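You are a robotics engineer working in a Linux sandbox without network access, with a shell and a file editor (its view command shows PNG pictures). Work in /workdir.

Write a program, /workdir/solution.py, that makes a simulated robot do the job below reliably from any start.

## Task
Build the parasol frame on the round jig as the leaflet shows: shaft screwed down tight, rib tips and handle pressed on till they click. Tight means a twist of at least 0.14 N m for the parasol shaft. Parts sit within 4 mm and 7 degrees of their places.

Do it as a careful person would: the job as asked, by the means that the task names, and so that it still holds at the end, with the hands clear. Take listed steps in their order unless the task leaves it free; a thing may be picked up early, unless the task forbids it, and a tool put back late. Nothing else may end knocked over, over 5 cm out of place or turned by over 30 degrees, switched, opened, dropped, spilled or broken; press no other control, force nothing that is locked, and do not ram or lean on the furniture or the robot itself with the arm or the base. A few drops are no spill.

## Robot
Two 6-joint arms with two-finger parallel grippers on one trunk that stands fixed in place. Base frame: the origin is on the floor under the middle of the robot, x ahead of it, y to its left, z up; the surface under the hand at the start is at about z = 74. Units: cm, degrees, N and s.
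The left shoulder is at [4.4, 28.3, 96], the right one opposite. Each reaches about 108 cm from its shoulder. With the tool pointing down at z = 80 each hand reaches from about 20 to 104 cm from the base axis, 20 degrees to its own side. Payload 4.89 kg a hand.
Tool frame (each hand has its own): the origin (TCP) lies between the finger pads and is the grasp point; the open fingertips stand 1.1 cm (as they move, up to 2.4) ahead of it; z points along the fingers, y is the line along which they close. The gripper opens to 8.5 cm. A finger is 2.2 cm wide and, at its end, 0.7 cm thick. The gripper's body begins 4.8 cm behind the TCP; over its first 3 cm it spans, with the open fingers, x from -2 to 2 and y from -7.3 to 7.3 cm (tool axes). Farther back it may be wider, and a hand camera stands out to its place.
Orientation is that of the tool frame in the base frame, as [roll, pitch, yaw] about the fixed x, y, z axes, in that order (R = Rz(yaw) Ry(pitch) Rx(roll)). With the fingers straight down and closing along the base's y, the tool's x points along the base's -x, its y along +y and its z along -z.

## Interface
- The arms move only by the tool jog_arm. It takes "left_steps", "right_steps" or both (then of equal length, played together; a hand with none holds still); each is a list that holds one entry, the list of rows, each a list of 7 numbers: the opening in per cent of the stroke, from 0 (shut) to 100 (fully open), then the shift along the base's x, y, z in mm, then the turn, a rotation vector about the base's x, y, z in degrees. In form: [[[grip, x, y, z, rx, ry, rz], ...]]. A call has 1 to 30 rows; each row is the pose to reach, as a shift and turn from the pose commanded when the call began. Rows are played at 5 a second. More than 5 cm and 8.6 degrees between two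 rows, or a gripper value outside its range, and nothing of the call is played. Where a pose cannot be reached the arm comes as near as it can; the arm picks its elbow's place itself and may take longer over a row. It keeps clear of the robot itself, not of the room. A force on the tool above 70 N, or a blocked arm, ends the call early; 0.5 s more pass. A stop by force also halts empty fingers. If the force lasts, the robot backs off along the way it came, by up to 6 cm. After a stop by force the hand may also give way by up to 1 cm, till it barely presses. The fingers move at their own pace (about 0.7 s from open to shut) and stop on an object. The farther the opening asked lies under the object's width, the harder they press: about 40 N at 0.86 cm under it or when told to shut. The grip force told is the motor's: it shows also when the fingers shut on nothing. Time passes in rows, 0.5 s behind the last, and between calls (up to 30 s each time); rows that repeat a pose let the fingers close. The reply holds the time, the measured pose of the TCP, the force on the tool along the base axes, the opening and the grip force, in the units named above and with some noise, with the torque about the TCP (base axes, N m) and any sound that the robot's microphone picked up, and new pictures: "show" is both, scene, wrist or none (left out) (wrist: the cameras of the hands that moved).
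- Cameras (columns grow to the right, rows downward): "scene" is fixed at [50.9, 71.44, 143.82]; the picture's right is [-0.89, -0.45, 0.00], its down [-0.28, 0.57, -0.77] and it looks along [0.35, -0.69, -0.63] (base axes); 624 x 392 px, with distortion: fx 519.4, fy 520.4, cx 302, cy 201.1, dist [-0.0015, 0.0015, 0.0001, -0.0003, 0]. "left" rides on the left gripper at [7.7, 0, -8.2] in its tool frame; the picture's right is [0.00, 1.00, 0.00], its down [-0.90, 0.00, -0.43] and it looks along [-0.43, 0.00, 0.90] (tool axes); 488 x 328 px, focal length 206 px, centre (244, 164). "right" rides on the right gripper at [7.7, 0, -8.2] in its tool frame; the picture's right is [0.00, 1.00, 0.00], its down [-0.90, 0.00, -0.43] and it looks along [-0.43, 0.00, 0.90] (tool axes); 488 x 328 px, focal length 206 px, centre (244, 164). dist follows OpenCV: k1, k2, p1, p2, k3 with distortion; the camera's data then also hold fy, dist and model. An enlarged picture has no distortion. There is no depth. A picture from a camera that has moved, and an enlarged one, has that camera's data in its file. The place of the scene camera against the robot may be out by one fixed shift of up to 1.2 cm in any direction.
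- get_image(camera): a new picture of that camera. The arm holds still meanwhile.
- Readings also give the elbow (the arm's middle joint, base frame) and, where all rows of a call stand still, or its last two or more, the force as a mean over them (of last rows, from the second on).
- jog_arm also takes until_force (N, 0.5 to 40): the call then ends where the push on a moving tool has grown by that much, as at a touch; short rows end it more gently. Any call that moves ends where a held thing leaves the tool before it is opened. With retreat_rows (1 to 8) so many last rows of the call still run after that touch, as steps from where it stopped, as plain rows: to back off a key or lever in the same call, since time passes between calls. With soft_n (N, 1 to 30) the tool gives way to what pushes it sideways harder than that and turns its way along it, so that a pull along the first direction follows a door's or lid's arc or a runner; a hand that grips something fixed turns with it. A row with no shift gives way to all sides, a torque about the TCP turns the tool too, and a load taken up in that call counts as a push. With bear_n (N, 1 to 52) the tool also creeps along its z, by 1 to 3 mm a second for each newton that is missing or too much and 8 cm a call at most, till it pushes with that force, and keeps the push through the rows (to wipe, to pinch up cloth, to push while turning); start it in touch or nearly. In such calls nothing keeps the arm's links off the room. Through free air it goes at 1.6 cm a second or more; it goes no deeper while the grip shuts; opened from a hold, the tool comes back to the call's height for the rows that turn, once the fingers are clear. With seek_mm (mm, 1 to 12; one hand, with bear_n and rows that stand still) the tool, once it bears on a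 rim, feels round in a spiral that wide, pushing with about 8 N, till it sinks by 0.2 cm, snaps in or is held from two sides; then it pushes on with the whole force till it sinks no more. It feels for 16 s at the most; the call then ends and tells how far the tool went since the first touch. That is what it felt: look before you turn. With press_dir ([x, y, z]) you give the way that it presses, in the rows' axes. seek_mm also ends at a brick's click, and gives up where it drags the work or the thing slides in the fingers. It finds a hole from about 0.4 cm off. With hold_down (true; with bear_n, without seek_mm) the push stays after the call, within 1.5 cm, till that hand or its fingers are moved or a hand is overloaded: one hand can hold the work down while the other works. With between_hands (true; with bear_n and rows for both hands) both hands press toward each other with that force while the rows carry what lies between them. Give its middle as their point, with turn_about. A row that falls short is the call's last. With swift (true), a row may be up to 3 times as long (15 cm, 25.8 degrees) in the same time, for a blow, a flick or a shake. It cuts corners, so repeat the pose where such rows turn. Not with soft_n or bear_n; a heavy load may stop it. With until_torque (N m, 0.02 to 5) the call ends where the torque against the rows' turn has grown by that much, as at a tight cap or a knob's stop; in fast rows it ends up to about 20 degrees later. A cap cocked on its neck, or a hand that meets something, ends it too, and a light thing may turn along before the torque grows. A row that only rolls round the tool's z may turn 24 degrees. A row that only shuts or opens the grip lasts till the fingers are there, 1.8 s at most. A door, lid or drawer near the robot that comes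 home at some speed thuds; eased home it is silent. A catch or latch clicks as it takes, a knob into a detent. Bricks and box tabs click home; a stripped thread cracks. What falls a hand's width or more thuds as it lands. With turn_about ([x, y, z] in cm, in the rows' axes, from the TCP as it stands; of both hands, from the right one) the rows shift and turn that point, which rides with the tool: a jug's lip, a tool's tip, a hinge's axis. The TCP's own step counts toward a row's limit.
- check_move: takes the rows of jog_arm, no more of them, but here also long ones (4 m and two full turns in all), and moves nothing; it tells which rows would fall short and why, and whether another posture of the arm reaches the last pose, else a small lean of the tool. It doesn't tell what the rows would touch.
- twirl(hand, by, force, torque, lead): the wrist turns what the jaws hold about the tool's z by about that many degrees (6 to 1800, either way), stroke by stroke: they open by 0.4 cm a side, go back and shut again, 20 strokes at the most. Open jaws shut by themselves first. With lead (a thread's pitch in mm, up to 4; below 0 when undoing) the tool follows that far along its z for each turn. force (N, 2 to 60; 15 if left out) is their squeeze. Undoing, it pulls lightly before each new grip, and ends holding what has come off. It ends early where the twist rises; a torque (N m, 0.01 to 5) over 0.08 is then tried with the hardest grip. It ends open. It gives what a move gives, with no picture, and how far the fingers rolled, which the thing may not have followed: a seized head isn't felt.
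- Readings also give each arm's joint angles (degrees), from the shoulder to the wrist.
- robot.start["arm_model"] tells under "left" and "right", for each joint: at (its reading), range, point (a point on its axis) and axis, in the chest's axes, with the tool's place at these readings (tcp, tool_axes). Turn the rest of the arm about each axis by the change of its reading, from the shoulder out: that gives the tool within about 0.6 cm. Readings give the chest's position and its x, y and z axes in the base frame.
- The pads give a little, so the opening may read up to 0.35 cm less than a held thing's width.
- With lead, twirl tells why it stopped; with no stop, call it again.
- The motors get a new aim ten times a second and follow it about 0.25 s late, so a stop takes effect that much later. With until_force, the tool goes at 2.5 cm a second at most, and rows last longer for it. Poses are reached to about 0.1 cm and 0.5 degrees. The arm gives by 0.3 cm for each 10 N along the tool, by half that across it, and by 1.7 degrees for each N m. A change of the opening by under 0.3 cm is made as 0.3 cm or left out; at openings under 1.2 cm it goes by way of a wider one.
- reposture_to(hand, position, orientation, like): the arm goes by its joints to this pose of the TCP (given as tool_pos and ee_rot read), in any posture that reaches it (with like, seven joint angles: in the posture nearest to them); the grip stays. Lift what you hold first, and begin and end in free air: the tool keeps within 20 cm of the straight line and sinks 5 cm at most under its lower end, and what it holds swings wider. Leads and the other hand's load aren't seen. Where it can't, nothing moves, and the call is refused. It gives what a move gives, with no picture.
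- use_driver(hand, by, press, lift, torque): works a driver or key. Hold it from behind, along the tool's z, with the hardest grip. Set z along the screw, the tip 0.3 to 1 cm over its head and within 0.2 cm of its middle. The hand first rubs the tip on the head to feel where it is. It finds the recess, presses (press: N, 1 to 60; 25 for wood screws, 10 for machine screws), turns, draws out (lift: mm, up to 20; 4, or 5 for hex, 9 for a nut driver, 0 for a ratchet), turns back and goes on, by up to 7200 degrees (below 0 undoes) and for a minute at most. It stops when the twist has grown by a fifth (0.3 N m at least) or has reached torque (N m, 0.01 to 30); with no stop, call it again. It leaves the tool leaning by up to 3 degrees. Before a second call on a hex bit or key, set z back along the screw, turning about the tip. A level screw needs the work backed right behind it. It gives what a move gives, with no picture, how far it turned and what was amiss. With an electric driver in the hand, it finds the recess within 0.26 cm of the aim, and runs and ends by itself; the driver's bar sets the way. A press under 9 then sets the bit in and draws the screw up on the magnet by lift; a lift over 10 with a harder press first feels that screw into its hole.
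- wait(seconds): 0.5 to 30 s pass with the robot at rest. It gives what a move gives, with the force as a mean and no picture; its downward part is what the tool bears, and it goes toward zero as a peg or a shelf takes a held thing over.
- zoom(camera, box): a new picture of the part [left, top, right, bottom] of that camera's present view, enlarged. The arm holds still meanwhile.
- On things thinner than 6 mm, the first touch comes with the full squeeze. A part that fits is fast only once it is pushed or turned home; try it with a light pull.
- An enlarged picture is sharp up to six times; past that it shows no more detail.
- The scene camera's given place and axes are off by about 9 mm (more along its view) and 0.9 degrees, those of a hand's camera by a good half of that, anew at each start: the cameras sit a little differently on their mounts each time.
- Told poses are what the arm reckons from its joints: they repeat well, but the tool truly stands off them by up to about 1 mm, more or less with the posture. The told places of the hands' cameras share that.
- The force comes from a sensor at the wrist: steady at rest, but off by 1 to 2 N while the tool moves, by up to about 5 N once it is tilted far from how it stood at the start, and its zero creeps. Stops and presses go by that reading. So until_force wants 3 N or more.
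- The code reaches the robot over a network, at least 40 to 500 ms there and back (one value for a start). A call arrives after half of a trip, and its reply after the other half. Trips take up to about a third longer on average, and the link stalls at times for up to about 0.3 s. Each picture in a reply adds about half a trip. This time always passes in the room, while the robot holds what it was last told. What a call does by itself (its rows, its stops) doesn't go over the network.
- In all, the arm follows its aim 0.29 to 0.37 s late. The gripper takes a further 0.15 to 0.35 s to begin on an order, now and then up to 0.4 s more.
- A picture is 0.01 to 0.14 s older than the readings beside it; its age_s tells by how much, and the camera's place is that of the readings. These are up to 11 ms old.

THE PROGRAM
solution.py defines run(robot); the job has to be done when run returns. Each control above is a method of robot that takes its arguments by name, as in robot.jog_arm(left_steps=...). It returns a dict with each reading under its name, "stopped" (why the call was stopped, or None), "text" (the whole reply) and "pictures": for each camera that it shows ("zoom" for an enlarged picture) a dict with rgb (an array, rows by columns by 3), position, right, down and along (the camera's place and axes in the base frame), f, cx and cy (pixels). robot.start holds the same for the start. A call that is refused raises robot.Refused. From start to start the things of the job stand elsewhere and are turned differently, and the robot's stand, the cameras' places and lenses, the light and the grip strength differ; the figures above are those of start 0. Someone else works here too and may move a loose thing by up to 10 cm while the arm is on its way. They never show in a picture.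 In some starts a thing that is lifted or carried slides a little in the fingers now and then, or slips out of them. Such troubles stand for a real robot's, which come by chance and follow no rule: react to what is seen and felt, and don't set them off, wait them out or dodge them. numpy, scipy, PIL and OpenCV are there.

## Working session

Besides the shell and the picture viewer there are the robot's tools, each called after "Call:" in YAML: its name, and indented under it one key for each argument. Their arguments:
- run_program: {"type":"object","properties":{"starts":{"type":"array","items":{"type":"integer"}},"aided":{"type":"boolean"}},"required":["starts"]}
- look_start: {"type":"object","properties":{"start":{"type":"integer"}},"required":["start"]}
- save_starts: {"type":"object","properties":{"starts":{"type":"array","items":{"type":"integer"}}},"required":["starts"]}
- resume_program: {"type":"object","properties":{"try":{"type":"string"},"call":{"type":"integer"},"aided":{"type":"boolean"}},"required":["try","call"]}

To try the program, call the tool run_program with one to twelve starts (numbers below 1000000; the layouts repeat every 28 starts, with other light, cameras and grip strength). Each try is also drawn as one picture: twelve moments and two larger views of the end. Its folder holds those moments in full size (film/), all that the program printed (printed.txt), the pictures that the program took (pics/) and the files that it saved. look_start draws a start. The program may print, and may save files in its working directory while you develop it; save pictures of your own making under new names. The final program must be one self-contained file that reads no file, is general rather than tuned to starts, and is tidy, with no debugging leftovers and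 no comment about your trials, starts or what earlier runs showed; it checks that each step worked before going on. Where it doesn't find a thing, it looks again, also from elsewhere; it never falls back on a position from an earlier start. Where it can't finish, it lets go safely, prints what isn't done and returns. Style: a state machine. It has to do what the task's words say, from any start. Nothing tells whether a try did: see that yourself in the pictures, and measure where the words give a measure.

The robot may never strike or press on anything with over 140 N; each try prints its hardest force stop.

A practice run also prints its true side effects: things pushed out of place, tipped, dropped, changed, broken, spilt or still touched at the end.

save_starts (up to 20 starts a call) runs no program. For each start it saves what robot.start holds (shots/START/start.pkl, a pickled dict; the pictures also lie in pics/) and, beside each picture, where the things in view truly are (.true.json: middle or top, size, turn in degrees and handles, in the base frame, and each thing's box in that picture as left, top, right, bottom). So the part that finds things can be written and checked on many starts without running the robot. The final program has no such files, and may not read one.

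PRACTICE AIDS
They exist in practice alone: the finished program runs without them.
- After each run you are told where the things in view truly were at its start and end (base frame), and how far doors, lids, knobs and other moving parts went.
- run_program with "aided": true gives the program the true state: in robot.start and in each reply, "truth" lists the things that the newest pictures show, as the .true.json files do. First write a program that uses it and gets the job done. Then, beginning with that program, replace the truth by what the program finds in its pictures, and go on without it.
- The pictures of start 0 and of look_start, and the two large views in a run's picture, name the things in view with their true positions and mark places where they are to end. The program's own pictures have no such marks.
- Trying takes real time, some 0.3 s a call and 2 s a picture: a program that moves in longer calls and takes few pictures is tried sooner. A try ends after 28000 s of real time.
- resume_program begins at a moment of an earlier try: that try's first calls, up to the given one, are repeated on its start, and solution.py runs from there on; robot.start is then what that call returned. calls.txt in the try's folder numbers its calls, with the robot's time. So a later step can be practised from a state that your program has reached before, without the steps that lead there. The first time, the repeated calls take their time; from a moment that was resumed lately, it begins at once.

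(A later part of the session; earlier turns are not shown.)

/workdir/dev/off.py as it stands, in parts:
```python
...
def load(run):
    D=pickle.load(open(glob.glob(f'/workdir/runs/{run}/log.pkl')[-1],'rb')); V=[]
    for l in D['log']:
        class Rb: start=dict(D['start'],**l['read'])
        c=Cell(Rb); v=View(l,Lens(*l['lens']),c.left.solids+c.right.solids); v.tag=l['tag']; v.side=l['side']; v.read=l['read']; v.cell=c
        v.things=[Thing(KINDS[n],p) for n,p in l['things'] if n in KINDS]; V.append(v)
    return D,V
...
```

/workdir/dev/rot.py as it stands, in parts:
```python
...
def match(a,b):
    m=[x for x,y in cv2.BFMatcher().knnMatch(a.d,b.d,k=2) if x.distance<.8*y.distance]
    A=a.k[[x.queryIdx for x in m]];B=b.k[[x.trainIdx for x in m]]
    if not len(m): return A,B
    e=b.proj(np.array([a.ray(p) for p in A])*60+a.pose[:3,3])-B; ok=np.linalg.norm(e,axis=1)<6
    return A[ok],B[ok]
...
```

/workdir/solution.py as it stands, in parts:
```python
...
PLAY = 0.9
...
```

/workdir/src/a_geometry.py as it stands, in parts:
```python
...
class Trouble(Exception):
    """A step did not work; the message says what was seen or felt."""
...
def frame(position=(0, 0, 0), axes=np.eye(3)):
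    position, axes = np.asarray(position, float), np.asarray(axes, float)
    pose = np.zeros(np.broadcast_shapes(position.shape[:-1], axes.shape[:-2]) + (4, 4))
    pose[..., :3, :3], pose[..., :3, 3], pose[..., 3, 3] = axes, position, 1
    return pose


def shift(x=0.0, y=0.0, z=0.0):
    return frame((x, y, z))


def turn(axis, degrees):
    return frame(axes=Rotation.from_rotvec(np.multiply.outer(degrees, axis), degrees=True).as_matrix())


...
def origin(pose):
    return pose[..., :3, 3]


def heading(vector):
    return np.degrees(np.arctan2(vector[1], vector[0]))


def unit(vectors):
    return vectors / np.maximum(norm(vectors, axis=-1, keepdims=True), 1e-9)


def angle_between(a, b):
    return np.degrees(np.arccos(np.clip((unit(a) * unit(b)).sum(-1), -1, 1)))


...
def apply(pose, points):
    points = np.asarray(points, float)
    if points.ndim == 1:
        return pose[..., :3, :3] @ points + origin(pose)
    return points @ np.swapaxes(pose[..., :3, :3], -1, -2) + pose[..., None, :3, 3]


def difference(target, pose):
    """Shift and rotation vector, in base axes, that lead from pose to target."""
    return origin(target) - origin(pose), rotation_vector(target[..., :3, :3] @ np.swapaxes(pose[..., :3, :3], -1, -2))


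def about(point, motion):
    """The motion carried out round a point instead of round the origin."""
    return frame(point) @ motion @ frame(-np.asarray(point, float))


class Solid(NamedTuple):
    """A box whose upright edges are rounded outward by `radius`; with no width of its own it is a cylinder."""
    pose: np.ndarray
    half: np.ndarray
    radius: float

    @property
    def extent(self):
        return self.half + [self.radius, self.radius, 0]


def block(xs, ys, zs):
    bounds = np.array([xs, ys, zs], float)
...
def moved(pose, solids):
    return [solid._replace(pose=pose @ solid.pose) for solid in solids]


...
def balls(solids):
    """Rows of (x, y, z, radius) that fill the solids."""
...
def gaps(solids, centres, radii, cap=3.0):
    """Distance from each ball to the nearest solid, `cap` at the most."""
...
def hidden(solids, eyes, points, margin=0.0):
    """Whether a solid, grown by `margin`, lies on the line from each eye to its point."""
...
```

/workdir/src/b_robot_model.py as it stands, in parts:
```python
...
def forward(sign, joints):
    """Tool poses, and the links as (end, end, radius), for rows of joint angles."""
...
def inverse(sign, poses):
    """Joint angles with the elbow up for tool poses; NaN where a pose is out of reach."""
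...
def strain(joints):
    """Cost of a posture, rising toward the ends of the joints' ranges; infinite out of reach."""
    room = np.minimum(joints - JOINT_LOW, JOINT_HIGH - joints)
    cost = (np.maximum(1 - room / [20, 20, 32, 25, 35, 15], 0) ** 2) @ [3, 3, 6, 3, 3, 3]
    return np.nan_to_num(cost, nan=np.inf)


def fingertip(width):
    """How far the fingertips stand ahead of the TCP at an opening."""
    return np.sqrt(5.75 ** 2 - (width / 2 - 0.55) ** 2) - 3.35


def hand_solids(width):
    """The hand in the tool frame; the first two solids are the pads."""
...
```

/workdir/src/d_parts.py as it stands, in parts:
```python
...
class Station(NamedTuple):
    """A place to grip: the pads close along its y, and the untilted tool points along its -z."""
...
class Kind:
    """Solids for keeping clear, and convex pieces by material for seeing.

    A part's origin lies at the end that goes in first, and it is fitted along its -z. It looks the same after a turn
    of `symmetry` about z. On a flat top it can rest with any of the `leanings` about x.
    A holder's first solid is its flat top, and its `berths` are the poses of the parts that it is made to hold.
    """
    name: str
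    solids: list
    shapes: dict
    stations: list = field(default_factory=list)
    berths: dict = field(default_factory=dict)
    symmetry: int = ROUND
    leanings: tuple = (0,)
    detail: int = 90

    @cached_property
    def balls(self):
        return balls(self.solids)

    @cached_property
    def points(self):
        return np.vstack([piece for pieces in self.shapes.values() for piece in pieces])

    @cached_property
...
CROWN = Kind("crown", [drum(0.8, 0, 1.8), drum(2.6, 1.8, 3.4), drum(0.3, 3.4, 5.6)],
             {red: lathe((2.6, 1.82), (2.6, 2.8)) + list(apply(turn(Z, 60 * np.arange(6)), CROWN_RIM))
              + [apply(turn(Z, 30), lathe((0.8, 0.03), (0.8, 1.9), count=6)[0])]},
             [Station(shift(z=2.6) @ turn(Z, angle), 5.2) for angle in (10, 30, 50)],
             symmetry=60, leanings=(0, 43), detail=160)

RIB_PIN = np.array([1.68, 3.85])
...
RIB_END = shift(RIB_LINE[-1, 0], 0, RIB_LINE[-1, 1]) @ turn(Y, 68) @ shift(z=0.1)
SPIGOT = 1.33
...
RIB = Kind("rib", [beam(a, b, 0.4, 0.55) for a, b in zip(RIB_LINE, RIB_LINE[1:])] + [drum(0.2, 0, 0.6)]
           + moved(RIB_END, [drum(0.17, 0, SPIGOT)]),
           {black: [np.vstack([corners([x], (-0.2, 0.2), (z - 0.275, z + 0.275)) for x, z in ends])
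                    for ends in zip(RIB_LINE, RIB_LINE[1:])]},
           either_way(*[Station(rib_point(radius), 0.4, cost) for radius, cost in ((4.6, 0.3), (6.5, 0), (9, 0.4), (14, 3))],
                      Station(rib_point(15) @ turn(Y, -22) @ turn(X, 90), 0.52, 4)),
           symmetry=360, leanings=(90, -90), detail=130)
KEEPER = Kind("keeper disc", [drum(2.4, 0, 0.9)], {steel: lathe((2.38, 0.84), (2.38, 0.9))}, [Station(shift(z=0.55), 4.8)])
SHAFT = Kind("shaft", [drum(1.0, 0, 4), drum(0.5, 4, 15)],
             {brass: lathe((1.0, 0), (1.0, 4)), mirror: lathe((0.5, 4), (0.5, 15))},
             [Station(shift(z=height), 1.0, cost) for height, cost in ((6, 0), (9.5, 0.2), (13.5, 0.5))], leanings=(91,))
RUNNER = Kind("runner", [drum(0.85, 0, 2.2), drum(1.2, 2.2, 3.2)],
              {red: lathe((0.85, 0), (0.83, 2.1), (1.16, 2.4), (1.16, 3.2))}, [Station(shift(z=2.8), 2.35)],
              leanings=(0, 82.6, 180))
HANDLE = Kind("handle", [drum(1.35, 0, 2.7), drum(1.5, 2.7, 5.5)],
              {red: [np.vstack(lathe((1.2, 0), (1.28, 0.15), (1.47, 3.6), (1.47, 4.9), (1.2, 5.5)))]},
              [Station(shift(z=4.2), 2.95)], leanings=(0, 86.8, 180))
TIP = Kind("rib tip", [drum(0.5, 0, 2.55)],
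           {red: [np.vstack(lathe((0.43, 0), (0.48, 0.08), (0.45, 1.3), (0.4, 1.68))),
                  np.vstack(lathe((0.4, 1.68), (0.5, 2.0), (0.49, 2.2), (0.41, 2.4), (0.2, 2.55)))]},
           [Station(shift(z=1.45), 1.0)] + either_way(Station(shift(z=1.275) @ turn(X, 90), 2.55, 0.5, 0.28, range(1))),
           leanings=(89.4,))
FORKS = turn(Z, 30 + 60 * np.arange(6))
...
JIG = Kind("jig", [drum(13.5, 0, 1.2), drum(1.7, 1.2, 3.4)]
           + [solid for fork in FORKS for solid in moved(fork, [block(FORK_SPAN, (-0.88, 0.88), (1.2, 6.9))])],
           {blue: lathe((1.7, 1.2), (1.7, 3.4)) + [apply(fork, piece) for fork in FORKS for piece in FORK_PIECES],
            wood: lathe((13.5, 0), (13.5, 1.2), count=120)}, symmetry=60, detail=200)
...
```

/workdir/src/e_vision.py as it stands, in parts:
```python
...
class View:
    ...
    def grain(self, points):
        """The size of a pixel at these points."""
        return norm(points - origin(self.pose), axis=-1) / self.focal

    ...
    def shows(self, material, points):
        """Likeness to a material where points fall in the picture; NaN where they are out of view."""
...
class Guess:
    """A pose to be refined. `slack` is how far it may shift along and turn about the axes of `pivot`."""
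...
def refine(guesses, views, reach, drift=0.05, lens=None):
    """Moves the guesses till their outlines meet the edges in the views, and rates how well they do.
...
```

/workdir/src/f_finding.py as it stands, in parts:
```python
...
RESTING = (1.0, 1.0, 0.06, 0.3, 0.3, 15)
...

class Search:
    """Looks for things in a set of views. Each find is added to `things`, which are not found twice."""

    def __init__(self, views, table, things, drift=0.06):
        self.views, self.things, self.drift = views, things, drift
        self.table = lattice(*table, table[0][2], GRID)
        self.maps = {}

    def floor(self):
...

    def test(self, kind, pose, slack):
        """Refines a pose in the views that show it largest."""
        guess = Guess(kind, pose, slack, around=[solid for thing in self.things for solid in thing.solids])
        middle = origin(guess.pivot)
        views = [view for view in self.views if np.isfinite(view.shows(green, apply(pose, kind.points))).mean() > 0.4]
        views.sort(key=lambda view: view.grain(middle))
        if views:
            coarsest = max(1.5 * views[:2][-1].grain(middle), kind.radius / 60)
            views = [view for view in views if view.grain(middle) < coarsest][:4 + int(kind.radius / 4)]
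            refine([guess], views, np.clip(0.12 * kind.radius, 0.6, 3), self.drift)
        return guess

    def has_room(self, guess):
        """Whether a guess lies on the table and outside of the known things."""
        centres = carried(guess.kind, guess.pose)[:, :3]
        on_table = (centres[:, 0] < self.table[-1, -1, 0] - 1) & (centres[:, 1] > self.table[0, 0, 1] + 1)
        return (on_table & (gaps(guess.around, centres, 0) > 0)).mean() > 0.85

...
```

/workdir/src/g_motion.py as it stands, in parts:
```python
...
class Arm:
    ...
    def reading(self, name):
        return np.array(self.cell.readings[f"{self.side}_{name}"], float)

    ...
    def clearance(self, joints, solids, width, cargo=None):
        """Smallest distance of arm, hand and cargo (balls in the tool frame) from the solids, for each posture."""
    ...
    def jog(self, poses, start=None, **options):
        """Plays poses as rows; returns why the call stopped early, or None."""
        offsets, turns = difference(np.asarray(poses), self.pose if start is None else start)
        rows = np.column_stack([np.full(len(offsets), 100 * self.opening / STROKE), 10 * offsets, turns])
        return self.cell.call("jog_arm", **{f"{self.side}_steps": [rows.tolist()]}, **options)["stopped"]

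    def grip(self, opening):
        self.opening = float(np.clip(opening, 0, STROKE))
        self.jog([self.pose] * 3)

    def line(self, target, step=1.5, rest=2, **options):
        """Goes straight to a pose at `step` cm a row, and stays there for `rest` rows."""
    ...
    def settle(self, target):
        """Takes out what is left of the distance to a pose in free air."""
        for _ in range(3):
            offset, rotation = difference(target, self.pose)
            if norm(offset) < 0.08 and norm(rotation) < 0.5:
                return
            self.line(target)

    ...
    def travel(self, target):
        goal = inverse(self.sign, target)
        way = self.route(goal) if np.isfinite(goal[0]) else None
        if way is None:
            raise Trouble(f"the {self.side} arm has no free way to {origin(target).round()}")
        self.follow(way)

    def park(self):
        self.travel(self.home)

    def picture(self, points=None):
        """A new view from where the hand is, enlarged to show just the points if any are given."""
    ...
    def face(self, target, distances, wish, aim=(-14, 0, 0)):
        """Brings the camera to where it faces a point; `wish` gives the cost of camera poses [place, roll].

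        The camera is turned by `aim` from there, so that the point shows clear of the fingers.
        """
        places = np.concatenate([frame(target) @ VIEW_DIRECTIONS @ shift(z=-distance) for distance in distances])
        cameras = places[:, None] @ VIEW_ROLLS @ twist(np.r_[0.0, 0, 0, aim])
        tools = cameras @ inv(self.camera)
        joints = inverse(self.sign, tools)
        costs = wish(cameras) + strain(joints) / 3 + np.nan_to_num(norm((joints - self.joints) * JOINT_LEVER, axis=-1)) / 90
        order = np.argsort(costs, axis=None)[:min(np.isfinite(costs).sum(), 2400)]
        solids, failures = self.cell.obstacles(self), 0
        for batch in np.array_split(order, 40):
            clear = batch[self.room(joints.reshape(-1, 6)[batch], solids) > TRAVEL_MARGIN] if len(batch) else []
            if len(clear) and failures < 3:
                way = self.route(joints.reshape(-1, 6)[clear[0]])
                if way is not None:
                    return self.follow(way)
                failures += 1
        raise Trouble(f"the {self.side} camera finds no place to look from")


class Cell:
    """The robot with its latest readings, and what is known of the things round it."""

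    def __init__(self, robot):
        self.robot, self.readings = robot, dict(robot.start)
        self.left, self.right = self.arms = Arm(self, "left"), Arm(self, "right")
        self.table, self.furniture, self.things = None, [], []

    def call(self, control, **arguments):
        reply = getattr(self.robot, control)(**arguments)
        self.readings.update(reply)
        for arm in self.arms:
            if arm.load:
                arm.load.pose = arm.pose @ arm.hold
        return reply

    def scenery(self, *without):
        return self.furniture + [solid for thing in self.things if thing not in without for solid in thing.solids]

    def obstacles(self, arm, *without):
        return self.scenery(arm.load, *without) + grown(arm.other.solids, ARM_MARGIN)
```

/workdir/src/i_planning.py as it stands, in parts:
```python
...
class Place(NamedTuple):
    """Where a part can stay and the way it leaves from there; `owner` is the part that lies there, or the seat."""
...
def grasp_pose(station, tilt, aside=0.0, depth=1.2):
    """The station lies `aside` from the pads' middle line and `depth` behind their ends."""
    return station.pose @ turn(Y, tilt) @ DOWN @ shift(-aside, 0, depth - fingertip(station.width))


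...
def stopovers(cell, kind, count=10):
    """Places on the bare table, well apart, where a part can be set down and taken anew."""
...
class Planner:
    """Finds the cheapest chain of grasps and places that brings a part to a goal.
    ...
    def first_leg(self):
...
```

```bash
cd /workdir && tools/e <<'E'
sub('f_',("    def test(self","    def has_room"),'''    def test(self, kind, pose, slack):
        """Refines a pose in the views that show it largest."""
        middle = apply(pose, kind.middle)
        views = [view for view in self.views if np.isfinite(view.shows(green, apply(pose, kind.points))).mean() > 0.4]
        views.sort(key=lambda view: view.grain(middle))
        coarsest = max([kind.radius / 60] + [1.5 * view.grain(middle) for view in views[:2]])
        views = [view for view in views if view.grain(middle) < coarsest][:4 + int(kind.radius / 4)]
        return match(kind, pose, slack, views, [solid for thing in self.things for solid in thing.solids], self.drift)

''','''class Search:''','''def match(kind, pose, slack, views, around, drift=0.06):
    """The guess that fits the views best near a pose. A rib tip looks much the same either way round, so both are tried."""
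    guesses = [Guess(kind, about(apply(pose, kind.middle), turn(Z, angle)) @ pose, slack, around=around)
               for angle in ((0, 180) if kind is TIP else (0,))]
    for guess in guesses if views else []:
        refine([guess], views, np.clip(0.12 * kind.radius, 0.6, 3), drift)
    return max(guesses, key=lambda guess: guess.rating)


class Search:''')
sub('d_','''    detail: int = 90

''','''    wobble: tuple = (0.02, 0.02, 0.02, 0, 0, 0)
    detail: int = 90

''',"leanings=(0, 43), detail=160)","leanings=(0, 43), wobble=(0.05, 0.05, 0.03, 0.4, 0.4, 2), detail=160)",
"leanings=(90, -90), detail=130)","leanings=(90, -90), wobble=(0.08, 0.08, 0.03, 1, 0.3, 1.5), detail=130)",
"(13.5, 0.5))], leanings=(91,))","(13.5, 0.5))],\n             leanings=(91,), wobble=(0.08, 0.08, 0.05, 0.8, 0.8, 0))",
'''any of the `leanings` about x.
''','''any of the `leanings` about x. Once fitted, it may
    still shift along and turn about its axes by `wobble`.
''')
sub('g_','''    @property
    def other(self):''','''    @property
    def gripping(self):
        return self.width > self.opening + 0.1 and self.reading("grip_force") > 5

    @property
    def other(self):''','''class Cell:''','''    def watch(self, points, solids, avoid):
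        """An enlarged view of points from where the solids hide few of them, and not along the directions to avoid."""
        def wish(cameras):
            rays = origin(cameras[:, :1]) - points.mean(0)
            covered = hidden(solids, origin(cameras[:, :1]), points + 0.3 * unit(rays)).mean(1, keepdims=True)
            return 7 * covered + 2.5 * ((unit(rays) @ np.transpose(avoid)) ** 2).sum(-1) + norm(rays, axis=-1) / 25

        self.face(points.mean(0), (22, 29, 38, 50), wish)
        return self.picture(points)


class Cell:''','''look from")


''','''look from")

''','''        self.readings.update(reply)
''','''        self.readings.update(reply)
        self.clicks += any(sound in str(reply.get("heard")) for sound in ("snap", "click"))
''','''= None, [], []
''','''= None, [], []
        self.clicks = 0
''')
E
cat > src/j_handling.py <<'E'
# ---------------------------------------------------------------- handling parts

TOUCH = 4.0
THREAD_LEAD = 0.11
SEATED_TWIST = 0.08
NEEDED_TWIST = 0.14
AIMED_TWIST = 0.26


@dataclass(eq=False)
class Seat:
    """Where a part belongs: at `offset` in the frame of the part in the `base` seat.

    It meets the base `entry` before it is home, and a light push brings it to within `short` of home.
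    A part that clicks is then pushed with `push` at the most.
    """
    kind: Kind
    base: object = None
    offset: np.ndarray = None
    entry: float = 0.0
    short: float = 0.0
    push: float = 0.0
    part: Thing = None

    @property
    def pose(self):
        return self.base.part.pose @ self.offset

    @property
    def axis(self):
        return self.pose[:3, 2]

    @property
    def place(self):
        return Place(self.pose, (self.entry + 0.7) * self.axis, self)

    def height(self, pose):
        return (origin(pose) - origin(self.pose)) @ self.axis


def close_up(thing, centre, radius):
    """Some points of a thing, drawn in to within `radius` of a centre."""
    offsets = apply(thing.pose, thing.kind.points[::max(len(thing.kind.points) // 25, 1)]) - centre
    return centre + unit(offsets) * np.minimum(norm(offsets, axis=1, keepdims=True), radius)


def reach_in(arm, target):
    if arm.line(target, step=0.45, until_force=2 * TOUCH):
        raise Trouble(f"the {arm.side} hand met something before it was in place")
    arm.settle(target)


def take(arm, part, grasp, target):
    """Grips a part with the tool at `target`. Close above a surface, the fingers go down to it first."""
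    width = grasp.station.width
    pads = balls(moved(target, hand_solids(width)[:2]))
    gap = gaps(arm.cell.scenery(part), pads[:, :3] - 0.45 * Z, pads[:, 3]).min() + 0.45
    if gap < 0.42:
        reach_in(arm, shift(z=0.45 - gap) @ target)
        arm.line(shift(z=-0.4 - gap) @ target, step=0.07, until_force=TOUCH)
        growth = fingertip(width) - fingertip(width + PLAY)
        if growth > 0.05:
            arm.line(arm.pose @ shift(z=-growth))
    else:
        reach_in(arm, target)
    arm.grip(width - grasp.station.squeeze)
    if not (arm.gripping and -0.5 < arm.width - width < 0.25):
        found = arm.width
        arm.grip(width + PLAY)
        raise Trouble(f"the fingers closed to {found:.2f} cm on the {part.kind.name}, which is {width} cm wide")
    offset, rotation = difference(inv(arm.pose) @ target, frame())
    arm.load, arm.station = part, grasp.station
    arm.hold = frame(offset * [1, 0, 1]) @ turn(Y, rotation[1]) @ inv(grasp.pose)


def check_hold(arm):
    if not arm.gripping:
        raise Trouble(f"the {arm.load.kind.name} has left the fingers")


def draw_out(arm, way):
    stopped = arm.line(frame(way) @ arm.pose, step=0.5, until_force=5 * TOUCH)
    check_hold(arm)
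    if stopped:
        raise Trouble(f"the {arm.load.kind.name} does not come free")


def let_go(arm):
    """Opens the fingers and draws them back."""
    arm.load = None
    arm.grip(max(arm.width, arm.station.width) + PLAY)
    arm.line(arm.pose @ shift(z=-APPROACH), step=0.9)


def feel_in(arm, seat, target):
    """Leads the held part into its seat, for which the tool is at `target`; tells whether it went in."""
    for height in sorted({max(seat.entry - 1.5, 0), 0.8 * (seat.entry > 4), 0}, reverse=True):
        if arm.line(frame((height - 0.3) * seat.axis) @ target, step=0.12, until_force=TOUCH + 1):
            break
    check_hold(arm)
    return seat.height(arm.load.pose) < seat.short + 0.35


def press_home(arm, seat):
    """Pushes the held part on, a little at a time, till it has clicked and bears on its seat; tells whether it has."""
    start, rest, clicks = arm.pose, arm.force, arm.cell.clicks
    push = depth = 0.0
    while push < (3 * TOUCH if arm.cell.clicks > clicks else seat.push) and depth < seat.short + 0.9:
        if arm.line(frame(-(depth + 0.15) * seat.axis) @ start):
            break
        push, depth = (arm.force - rest) @ seat.axis, (origin(start) - origin(arm.pose)) @ seat.axis
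    for _ in range(3):
        if (push := (arm.force - rest) @ seat.axis) > TOUCH:
            arm.line(frame(0.018 * push * seat.axis) @ arm.pose)
    return arm.cell.clicks > clicks


def find_stroke(cell, shaft, station, span):
    """The arm and the tool poses with which a station of the shaft is turned farthest clockwise, up to `span`."""
    angles, best = np.arange(360, -360, -6), (-np.inf, None, None)
    for arm, tilt in itertools.product(cell.arms, range(-70, 71, 10)):
        grasp = grasp_pose(station, tilt)
        body = balls(moved(grasp, hand_solids(station.width)[4:]))
        if gaps(SHAFT.solids, body[:, :3], body[:, 3]).min() < 0.7:
            continue
        tools = shaft.pose @ turn(Z, angles) @ grasp
        joints = inverse(arm.sign, np.stack([tools, tools @ shift(z=-APPROACH)]))
        costs = strain(joints).max(0)
        good = costs < 5
        if good.any():
            good[good] = arm.clearance(joints[:, good], cell.scenery(shaft), station.width + 2 * PLAY).min(0) > 0.3
        good[1:] &= np.abs(np.diff(joints[0], axis=0)).max(1) < 14
        for first in np.flatnonzero(good):
            count = np.argmin(np.r_[good[first:first + span // 6 + 1], False])
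            merit = 50 * count / span - costs[first:first + count].mean() - abs(tilt) / 60
            if count > 5 and merit > best[0]:
                best = merit, arm, tools[first:first + count]
    if best[1] is None:
        raise Trouble("no hand has room to turn the shaft")
    _, arm, tools = best
    arm.other.park()
    arm.opening, arm.station = station.width + 2 * PLAY, station
    arm.travel(tools[0] @ shift(z=-APPROACH))
    reach_in(arm, tools[0])
    return arm, tools


def twist_felt(arm, shaft):
    """The torque on the tool about the shaft's axis, in N m."""
    return (arm.reading("moment") + np.cross(origin(arm.pose) - origin(shaft.pose), arm.force) / 100) @ shaft.pose[:3, 2]


def run_down(cell, shaft):
    """Screws the shaft down by its rod, which slips in the fingers before the thread can come to harm."""
    arm, tools = find_stroke(cell, shaft, SHAFT.stations[-1], 200)
    turns = (len(tools) - 1) / 60
    for _ in range(int(9 / turns)):
        arm.grip(0)
        arm.play(frame(np.outer(np.linspace(0, -THREAD_LEAD * turns, len(tools)), Z)) @ tools)
        loaded = twist_felt(arm, shaft)
        arm.grip(arm.station.width + 2 * PLAY)
        if loaded - twist_felt(arm, shaft) > SEATED_TWIST:
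            return let_go(arm)
        arm.play(tools[::-1])
    raise Trouble("the shaft turns without seating")


def tighten(cell, shaft):
    """Turns the shaft on by its nut, in small steps; returns the twist that it took."""
    arm, tools = find_stroke(cell, shaft, Station(shift(z=2.8), 2.0), 60)
    felt = 0.0
    for _ in range(8):
        rest = twist_felt(arm, shaft)
        arm.grip(0)
        for angle in np.arange(3, 6 * len(tools) - 5, 3):
            arm.line(about(origin(shaft.pose), turn(shaft.pose[:3, 2], -angle)) @ tools[0])
            if twist_felt(arm, shaft) - rest > AIMED_TWIST:
                break
        loaded = twist_felt(arm, shaft)
        arm.grip(arm.station.width + 2 * PLAY)
        felt = loaded - twist_felt(arm, shaft)
        if felt > (NEEDED_TWIST + AIMED_TWIST) / 2:
            break
        arm.play(tools[angle // 6::-1])
    let_go(arm)
    return felt
E
cat > src/k_job.py <<'E'
# ---------------------------------------------------------------- the job

SETBACKS_PER_PART = 8


class State(Enum):
    ORIENT = auto()
    SURVEY = auto()
    PLAN = auto()
    PICK = auto()
    SET_DOWN = auto()
    INSERT = auto()
    PRESS = auto()
    CHECK = auto()
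    SCREW = auto()
    RECOVER = auto()
    FINISH = auto()


class Job:
    """The state machine: each state is a method that does one step and returns the next state."""

    def __init__(self, robot):
        self.cell = Cell(robot)
        self.jig = Seat(JIG)
        self.crown = Seat(CROWN, self.jig, FORKS[0] @ shift(z=1.6), 1.8)
        self.ribs = [Seat(RIB, self.jig, fork @ shift(RIB_PIN[0], 0, RIB_PIN[1]), 1.2) for fork in FORKS]
        self.shaft = Seat(SHAFT, self.crown, shift(z=4.3), 1.3, short=0.45)
        self.steps = [[self.crown], self.ribs, [Seat(KEEPER, self.crown, shift(z=3.4), 2.2)], [self.shaft],
                      [Seat(RUNNER, self.shaft, shift(z=4), 11)],
                      [Seat(HANDLE, self.shaft, shift(z=12.6), 2.4, short=0.3, push=60)],
                      [Seat(TIP, rib, RIB_END, SPIGOT, short=0.4, push=35) for rib in self.ribs]]
        self.tight, self.setbacks = False, 0
        self.views, self.leg, self.part = [], None, None

    def run(self):
        state = State.ORIENT
        while state is not State.FINISH:
            try:
                state = getattr(self, state.name.lower())()
            except (Trouble, self.cell.robot.Refused) as trouble:
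                print(f"{state.name}: {trouble}")
                self.setbacks += 1
                state = State.RECOVER if self.setbacks < SETBACKS_PER_PART else State.FINISH
        self.finish()

    @property
    def fitted(self):
        return [seat.part for step in self.steps for seat in step if seat.part]

    @property
    def empty_seats(self):
        """The empty seats of the first unfinished step, the farthest first."""
        seats = next((empty for step in self.steps if (empty := [seat for seat in step if not seat.part])), [])
        return sorted(seats, key=lambda seat: -apply(seat.pose, seat.kind.middle)[0])

    @property
    def holder(self):
        return next((arm for arm in self.cell.arms if arm.load), None)

    def orient(self):
        self.jig.part = orient(self.cell)
        return State.SURVEY

    def survey(self):
        self.views = survey(self.cell, self.jig.part, self.fitted, self.views)
        return State.PLAN

    def plan(self):
        """Chooses the next part, and the arm and grasp for its next leg."""
        if self.shaft.part and not self.tight:
            return State.SCREW
        if not self.empty_seats:
            return State.FINISH
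        seat, *others = self.empty_seats
        loose = [thing for thing in self.cell.things if thing.kind is seat.kind and thing not in self.fitted]
        if not loose:
            raise Trouble(f"no loose {seat.kind.name} is in sight")
        starts = [] if self.holder else [Place(part.pose, owner=part) for part in loose]
        between = [other.place for other in others] if seat.kind is RIB else stopovers(self.cell, seat.kind)
        self.leg = Planner(self.cell, seat.kind, starts, between, [seat.place]).first_leg()
        if self.leg is None:
            raise Trouble(f"no grasp brings the {seat.kind.name} to its place")
        return self.delivery() if self.holder else State.PICK

    def delivery(self):
        return State.INSERT if self.leg.end.owner else State.SET_DOWN

    def pick(self):
        """Looks at the part once more from close by, takes it and lifts it."""
        arm, grasp, start, _ = self.leg
        self.part = part = start.owner
        arm.other.park()
        arm.opening = grasp.station.width + PLAY
        arm.travel(start.pose @ grasp.pose @ shift(z=-APPROACH))
        view = arm.picture(close_up(part, apply(start.pose, origin(grasp.station.pose)), 7))
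        guess = match(part.kind, start.pose, RESTING, [view], self.cell.scenery(part), drift=0)
        if guess.support < 0.5:
            raise Trouble(f"the {part.kind.name} is not where it was seen")
        part.pose = guess.pose
        offset, rotation = difference(guess.pose @ grasp.pose, start.pose @ grasp.pose)
        if norm(offset) > 0.5 or norm(rotation) > 8:
            self.setbacks += 0.25
            return State.PLAN if self.setbacks < SETBACKS_PER_PART else State.FINISH
        take(arm, part, grasp, guess.pose @ grasp.pose)
        draw_out(arm, start.way_out)
        return self.delivery()

    def set_down(self):
        """Puts the held part on the table, once the spot is seen to be bare."""
        arm, _, _, end = self.leg
        arm.other.park()
        arm.travel(frame(end.way_out) @ end.pose @ inv(arm.hold))
        check_hold(arm)
        target = end.pose @ inv(arm.hold)
        if not arm.line(shift(z=0.6) @ target, step=0.45, until_force=TOUCH + 1):
            arm.line(shift(z=-0.6) @ target, step=0.08, until_force=TOUCH)
        check_hold(arm)
        self.part.pose[2, 3] = end.pose[2, 3]
        let_go(arm)
        return State.PLAN

    def align(self, arm, seat):
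        """Measures, with both hand cameras, how the part sits in the fingers and how the things that take it stand."""
        part, cell = arm.load, self.cell
        marks = list({mark.part for mark in (self.jig, self.crown, seat.base) if mark.part})
        points = close_up(part, origin(part.pose), 9 if part.kind is RIB else 4)
        points = np.vstack([points, points - 1.5 * seat.axis, points - 3.5 * seat.axis * (part.kind is not RIB)])
        own = arm.picture(points)
        other = arm.other.watch(points, cell.scenery(part, *marks) + arm.solids,
                                [unit(points.mean(0) - origin(own.pose)), 0.8 * seat.axis])
        held = Guess(part.kind, part.pose, (0.4, 0.1, 0.4, 0.7, 6, 0.7), arm.pose @ shift(z=1.5), cell.scenery(part))
        guesses = [Guess(mark.kind, mark.pose, mark.kind.wobble, mark.pose, cell.scenery(mark)) for mark in marks]
        refine([held] + guesses, [own, other], 0.5, drift=0.1)
        if held.support < 0.5:
            raise Trouble(f"the {part.kind.name} is not seen in the fingers as it was taken")
        arm.hold = inv(arm.pose) @ held.pose
        for mark, guess in zip(marks, guesses):
            if mark.kind is not JIG and guess.support > 0.4:
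                mark.pose = guess.pose

    def insert(self):
        """Brings the part before its seat and leads it in, trying a little aside if it catches."""
        arm, _, _, end = self.leg
        seat = end.owner
        spin = min(seat.kind.spins, key=lambda spin: norm(difference(seat.pose @ spin, end.pose)[1]))
        arm.other.park()
        arm.travel(frame(end.way_out) @ end.pose @ inv(arm.hold))
        for attempt in range(7):
            check_hold(arm)
            if attempt % 3 == 0:
                self.align(arm, seat)
            aside = origin(turn(Z, 137.5 * attempt) @ shift(0.08 * np.sqrt(attempt)))
            target = seat.pose @ frame(aside) @ spin @ inv(arm.hold)
            arm.settle(frame(end.way_out) @ target)
            if feel_in(arm, seat, target):
                return State.PRESS if seat.push else State.CHECK
            draw_out(arm, end.way_out - seat.height(self.part.pose) * seat.axis)
        raise Trouble(f"the {seat.kind.name} does not go in")

    def press(self):
        if not press_home(self.leg.arm, self.leg.end.owner):
            raise Trouble(f"the {self.part.kind.name} has not clicked")
        return State.CHECK

    def check(self):
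        """Lets go, and sees with both cameras that the part stays in its seat."""
        arm, seat, part = self.leg.arm, self.leg.end.owner, self.part
        let_go(arm)
        points = close_up(part, origin(part.pose), 15)
        guess = Guess(part.kind, part.pose, (0.3, 0.3, 0.3, 1.5, 1.5, 1.5), around=self.cell.scenery(part))
        refine([guess], [each.picture(points) for each in self.cell.arms], 0.5, drift=0.08)
        if (guess.support < 0.45 or not -0.35 < seat.height(guess.pose) < 0.35 + seat.short * (not seat.push)
                or angle_between(guess.pose[:3, 2], seat.axis) > 7):
            raise Trouble(f"the {part.kind.name} is not seen in its place")
        part.pose = seat.pose @ turn(Z, heading((inv(seat.pose) @ guess.pose)[:3, 0]))
        seat.part, self.setbacks = part, 0
        return State.PLAN

    def screw(self):
        run_down(self.cell, self.shaft.part)
        felt = tighten(self.cell, self.shaft.part)
        if felt < NEEDED_TWIST + 0.03:
            raise Trouble(f"the shaft took a twist of only {felt:.2f} N m")
        self.tight = True
        return State.PLAN

    def recover(self):
        """Gets the hands free. A part that is still held is planned for anew, any other is looked for."""
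        for arm in self.cell.arms:
            if not arm.gripping:
                arm.load, arm.opening = None, max(arm.width, 1.5)
        if self.holder:
            return State.PLAN
        return State.SURVEY if self.jig.part else State.ORIENT

    def finish(self):
        for arm in self.cell.arms:
            try:
                arm.park()
            except (Trouble, self.cell.robot.Refused) as trouble:
                print(trouble)
        missing = [seat.kind.name for step in self.steps for seat in step if not seat.part]
        missing += [] if self.tight else ["tightening the shaft"]
        print("Not done: " + ", ".join(missing) if missing else "The parasol frame is built.")


def run(robot):
    Job(robot).run()
E
tools/e <<'E'
sub('a_','from functools','from enum import Enum, auto\nfrom functools')
sub('g_',("        rows = forward(self.sign, path[0] + np.outer(np.r_[0","    def route"),'''        self.play(forward(self.sign, path[0] + np.outer(shares, goal - path[0]))[0])

''','0.6, 0.25, 0, 0]','0.6, 0.25]','''    def sweep(''','''    def play(self, poses):
        """Goes through any number of poses, a row for each, and comes to rest at the last."""
        poses = [self.pose, *poses, poses[-1], poses[-1]]
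        for first in range(1, len(poses), 30):
            stopped = self.jog(poses[first:first + 30], poses[first - 1])
            if stopped:
                raise Trouble(f"the {self.side} arm stopped on its way: {stopped}")

    def sweep(''')
E
```

```text
(no output)
```

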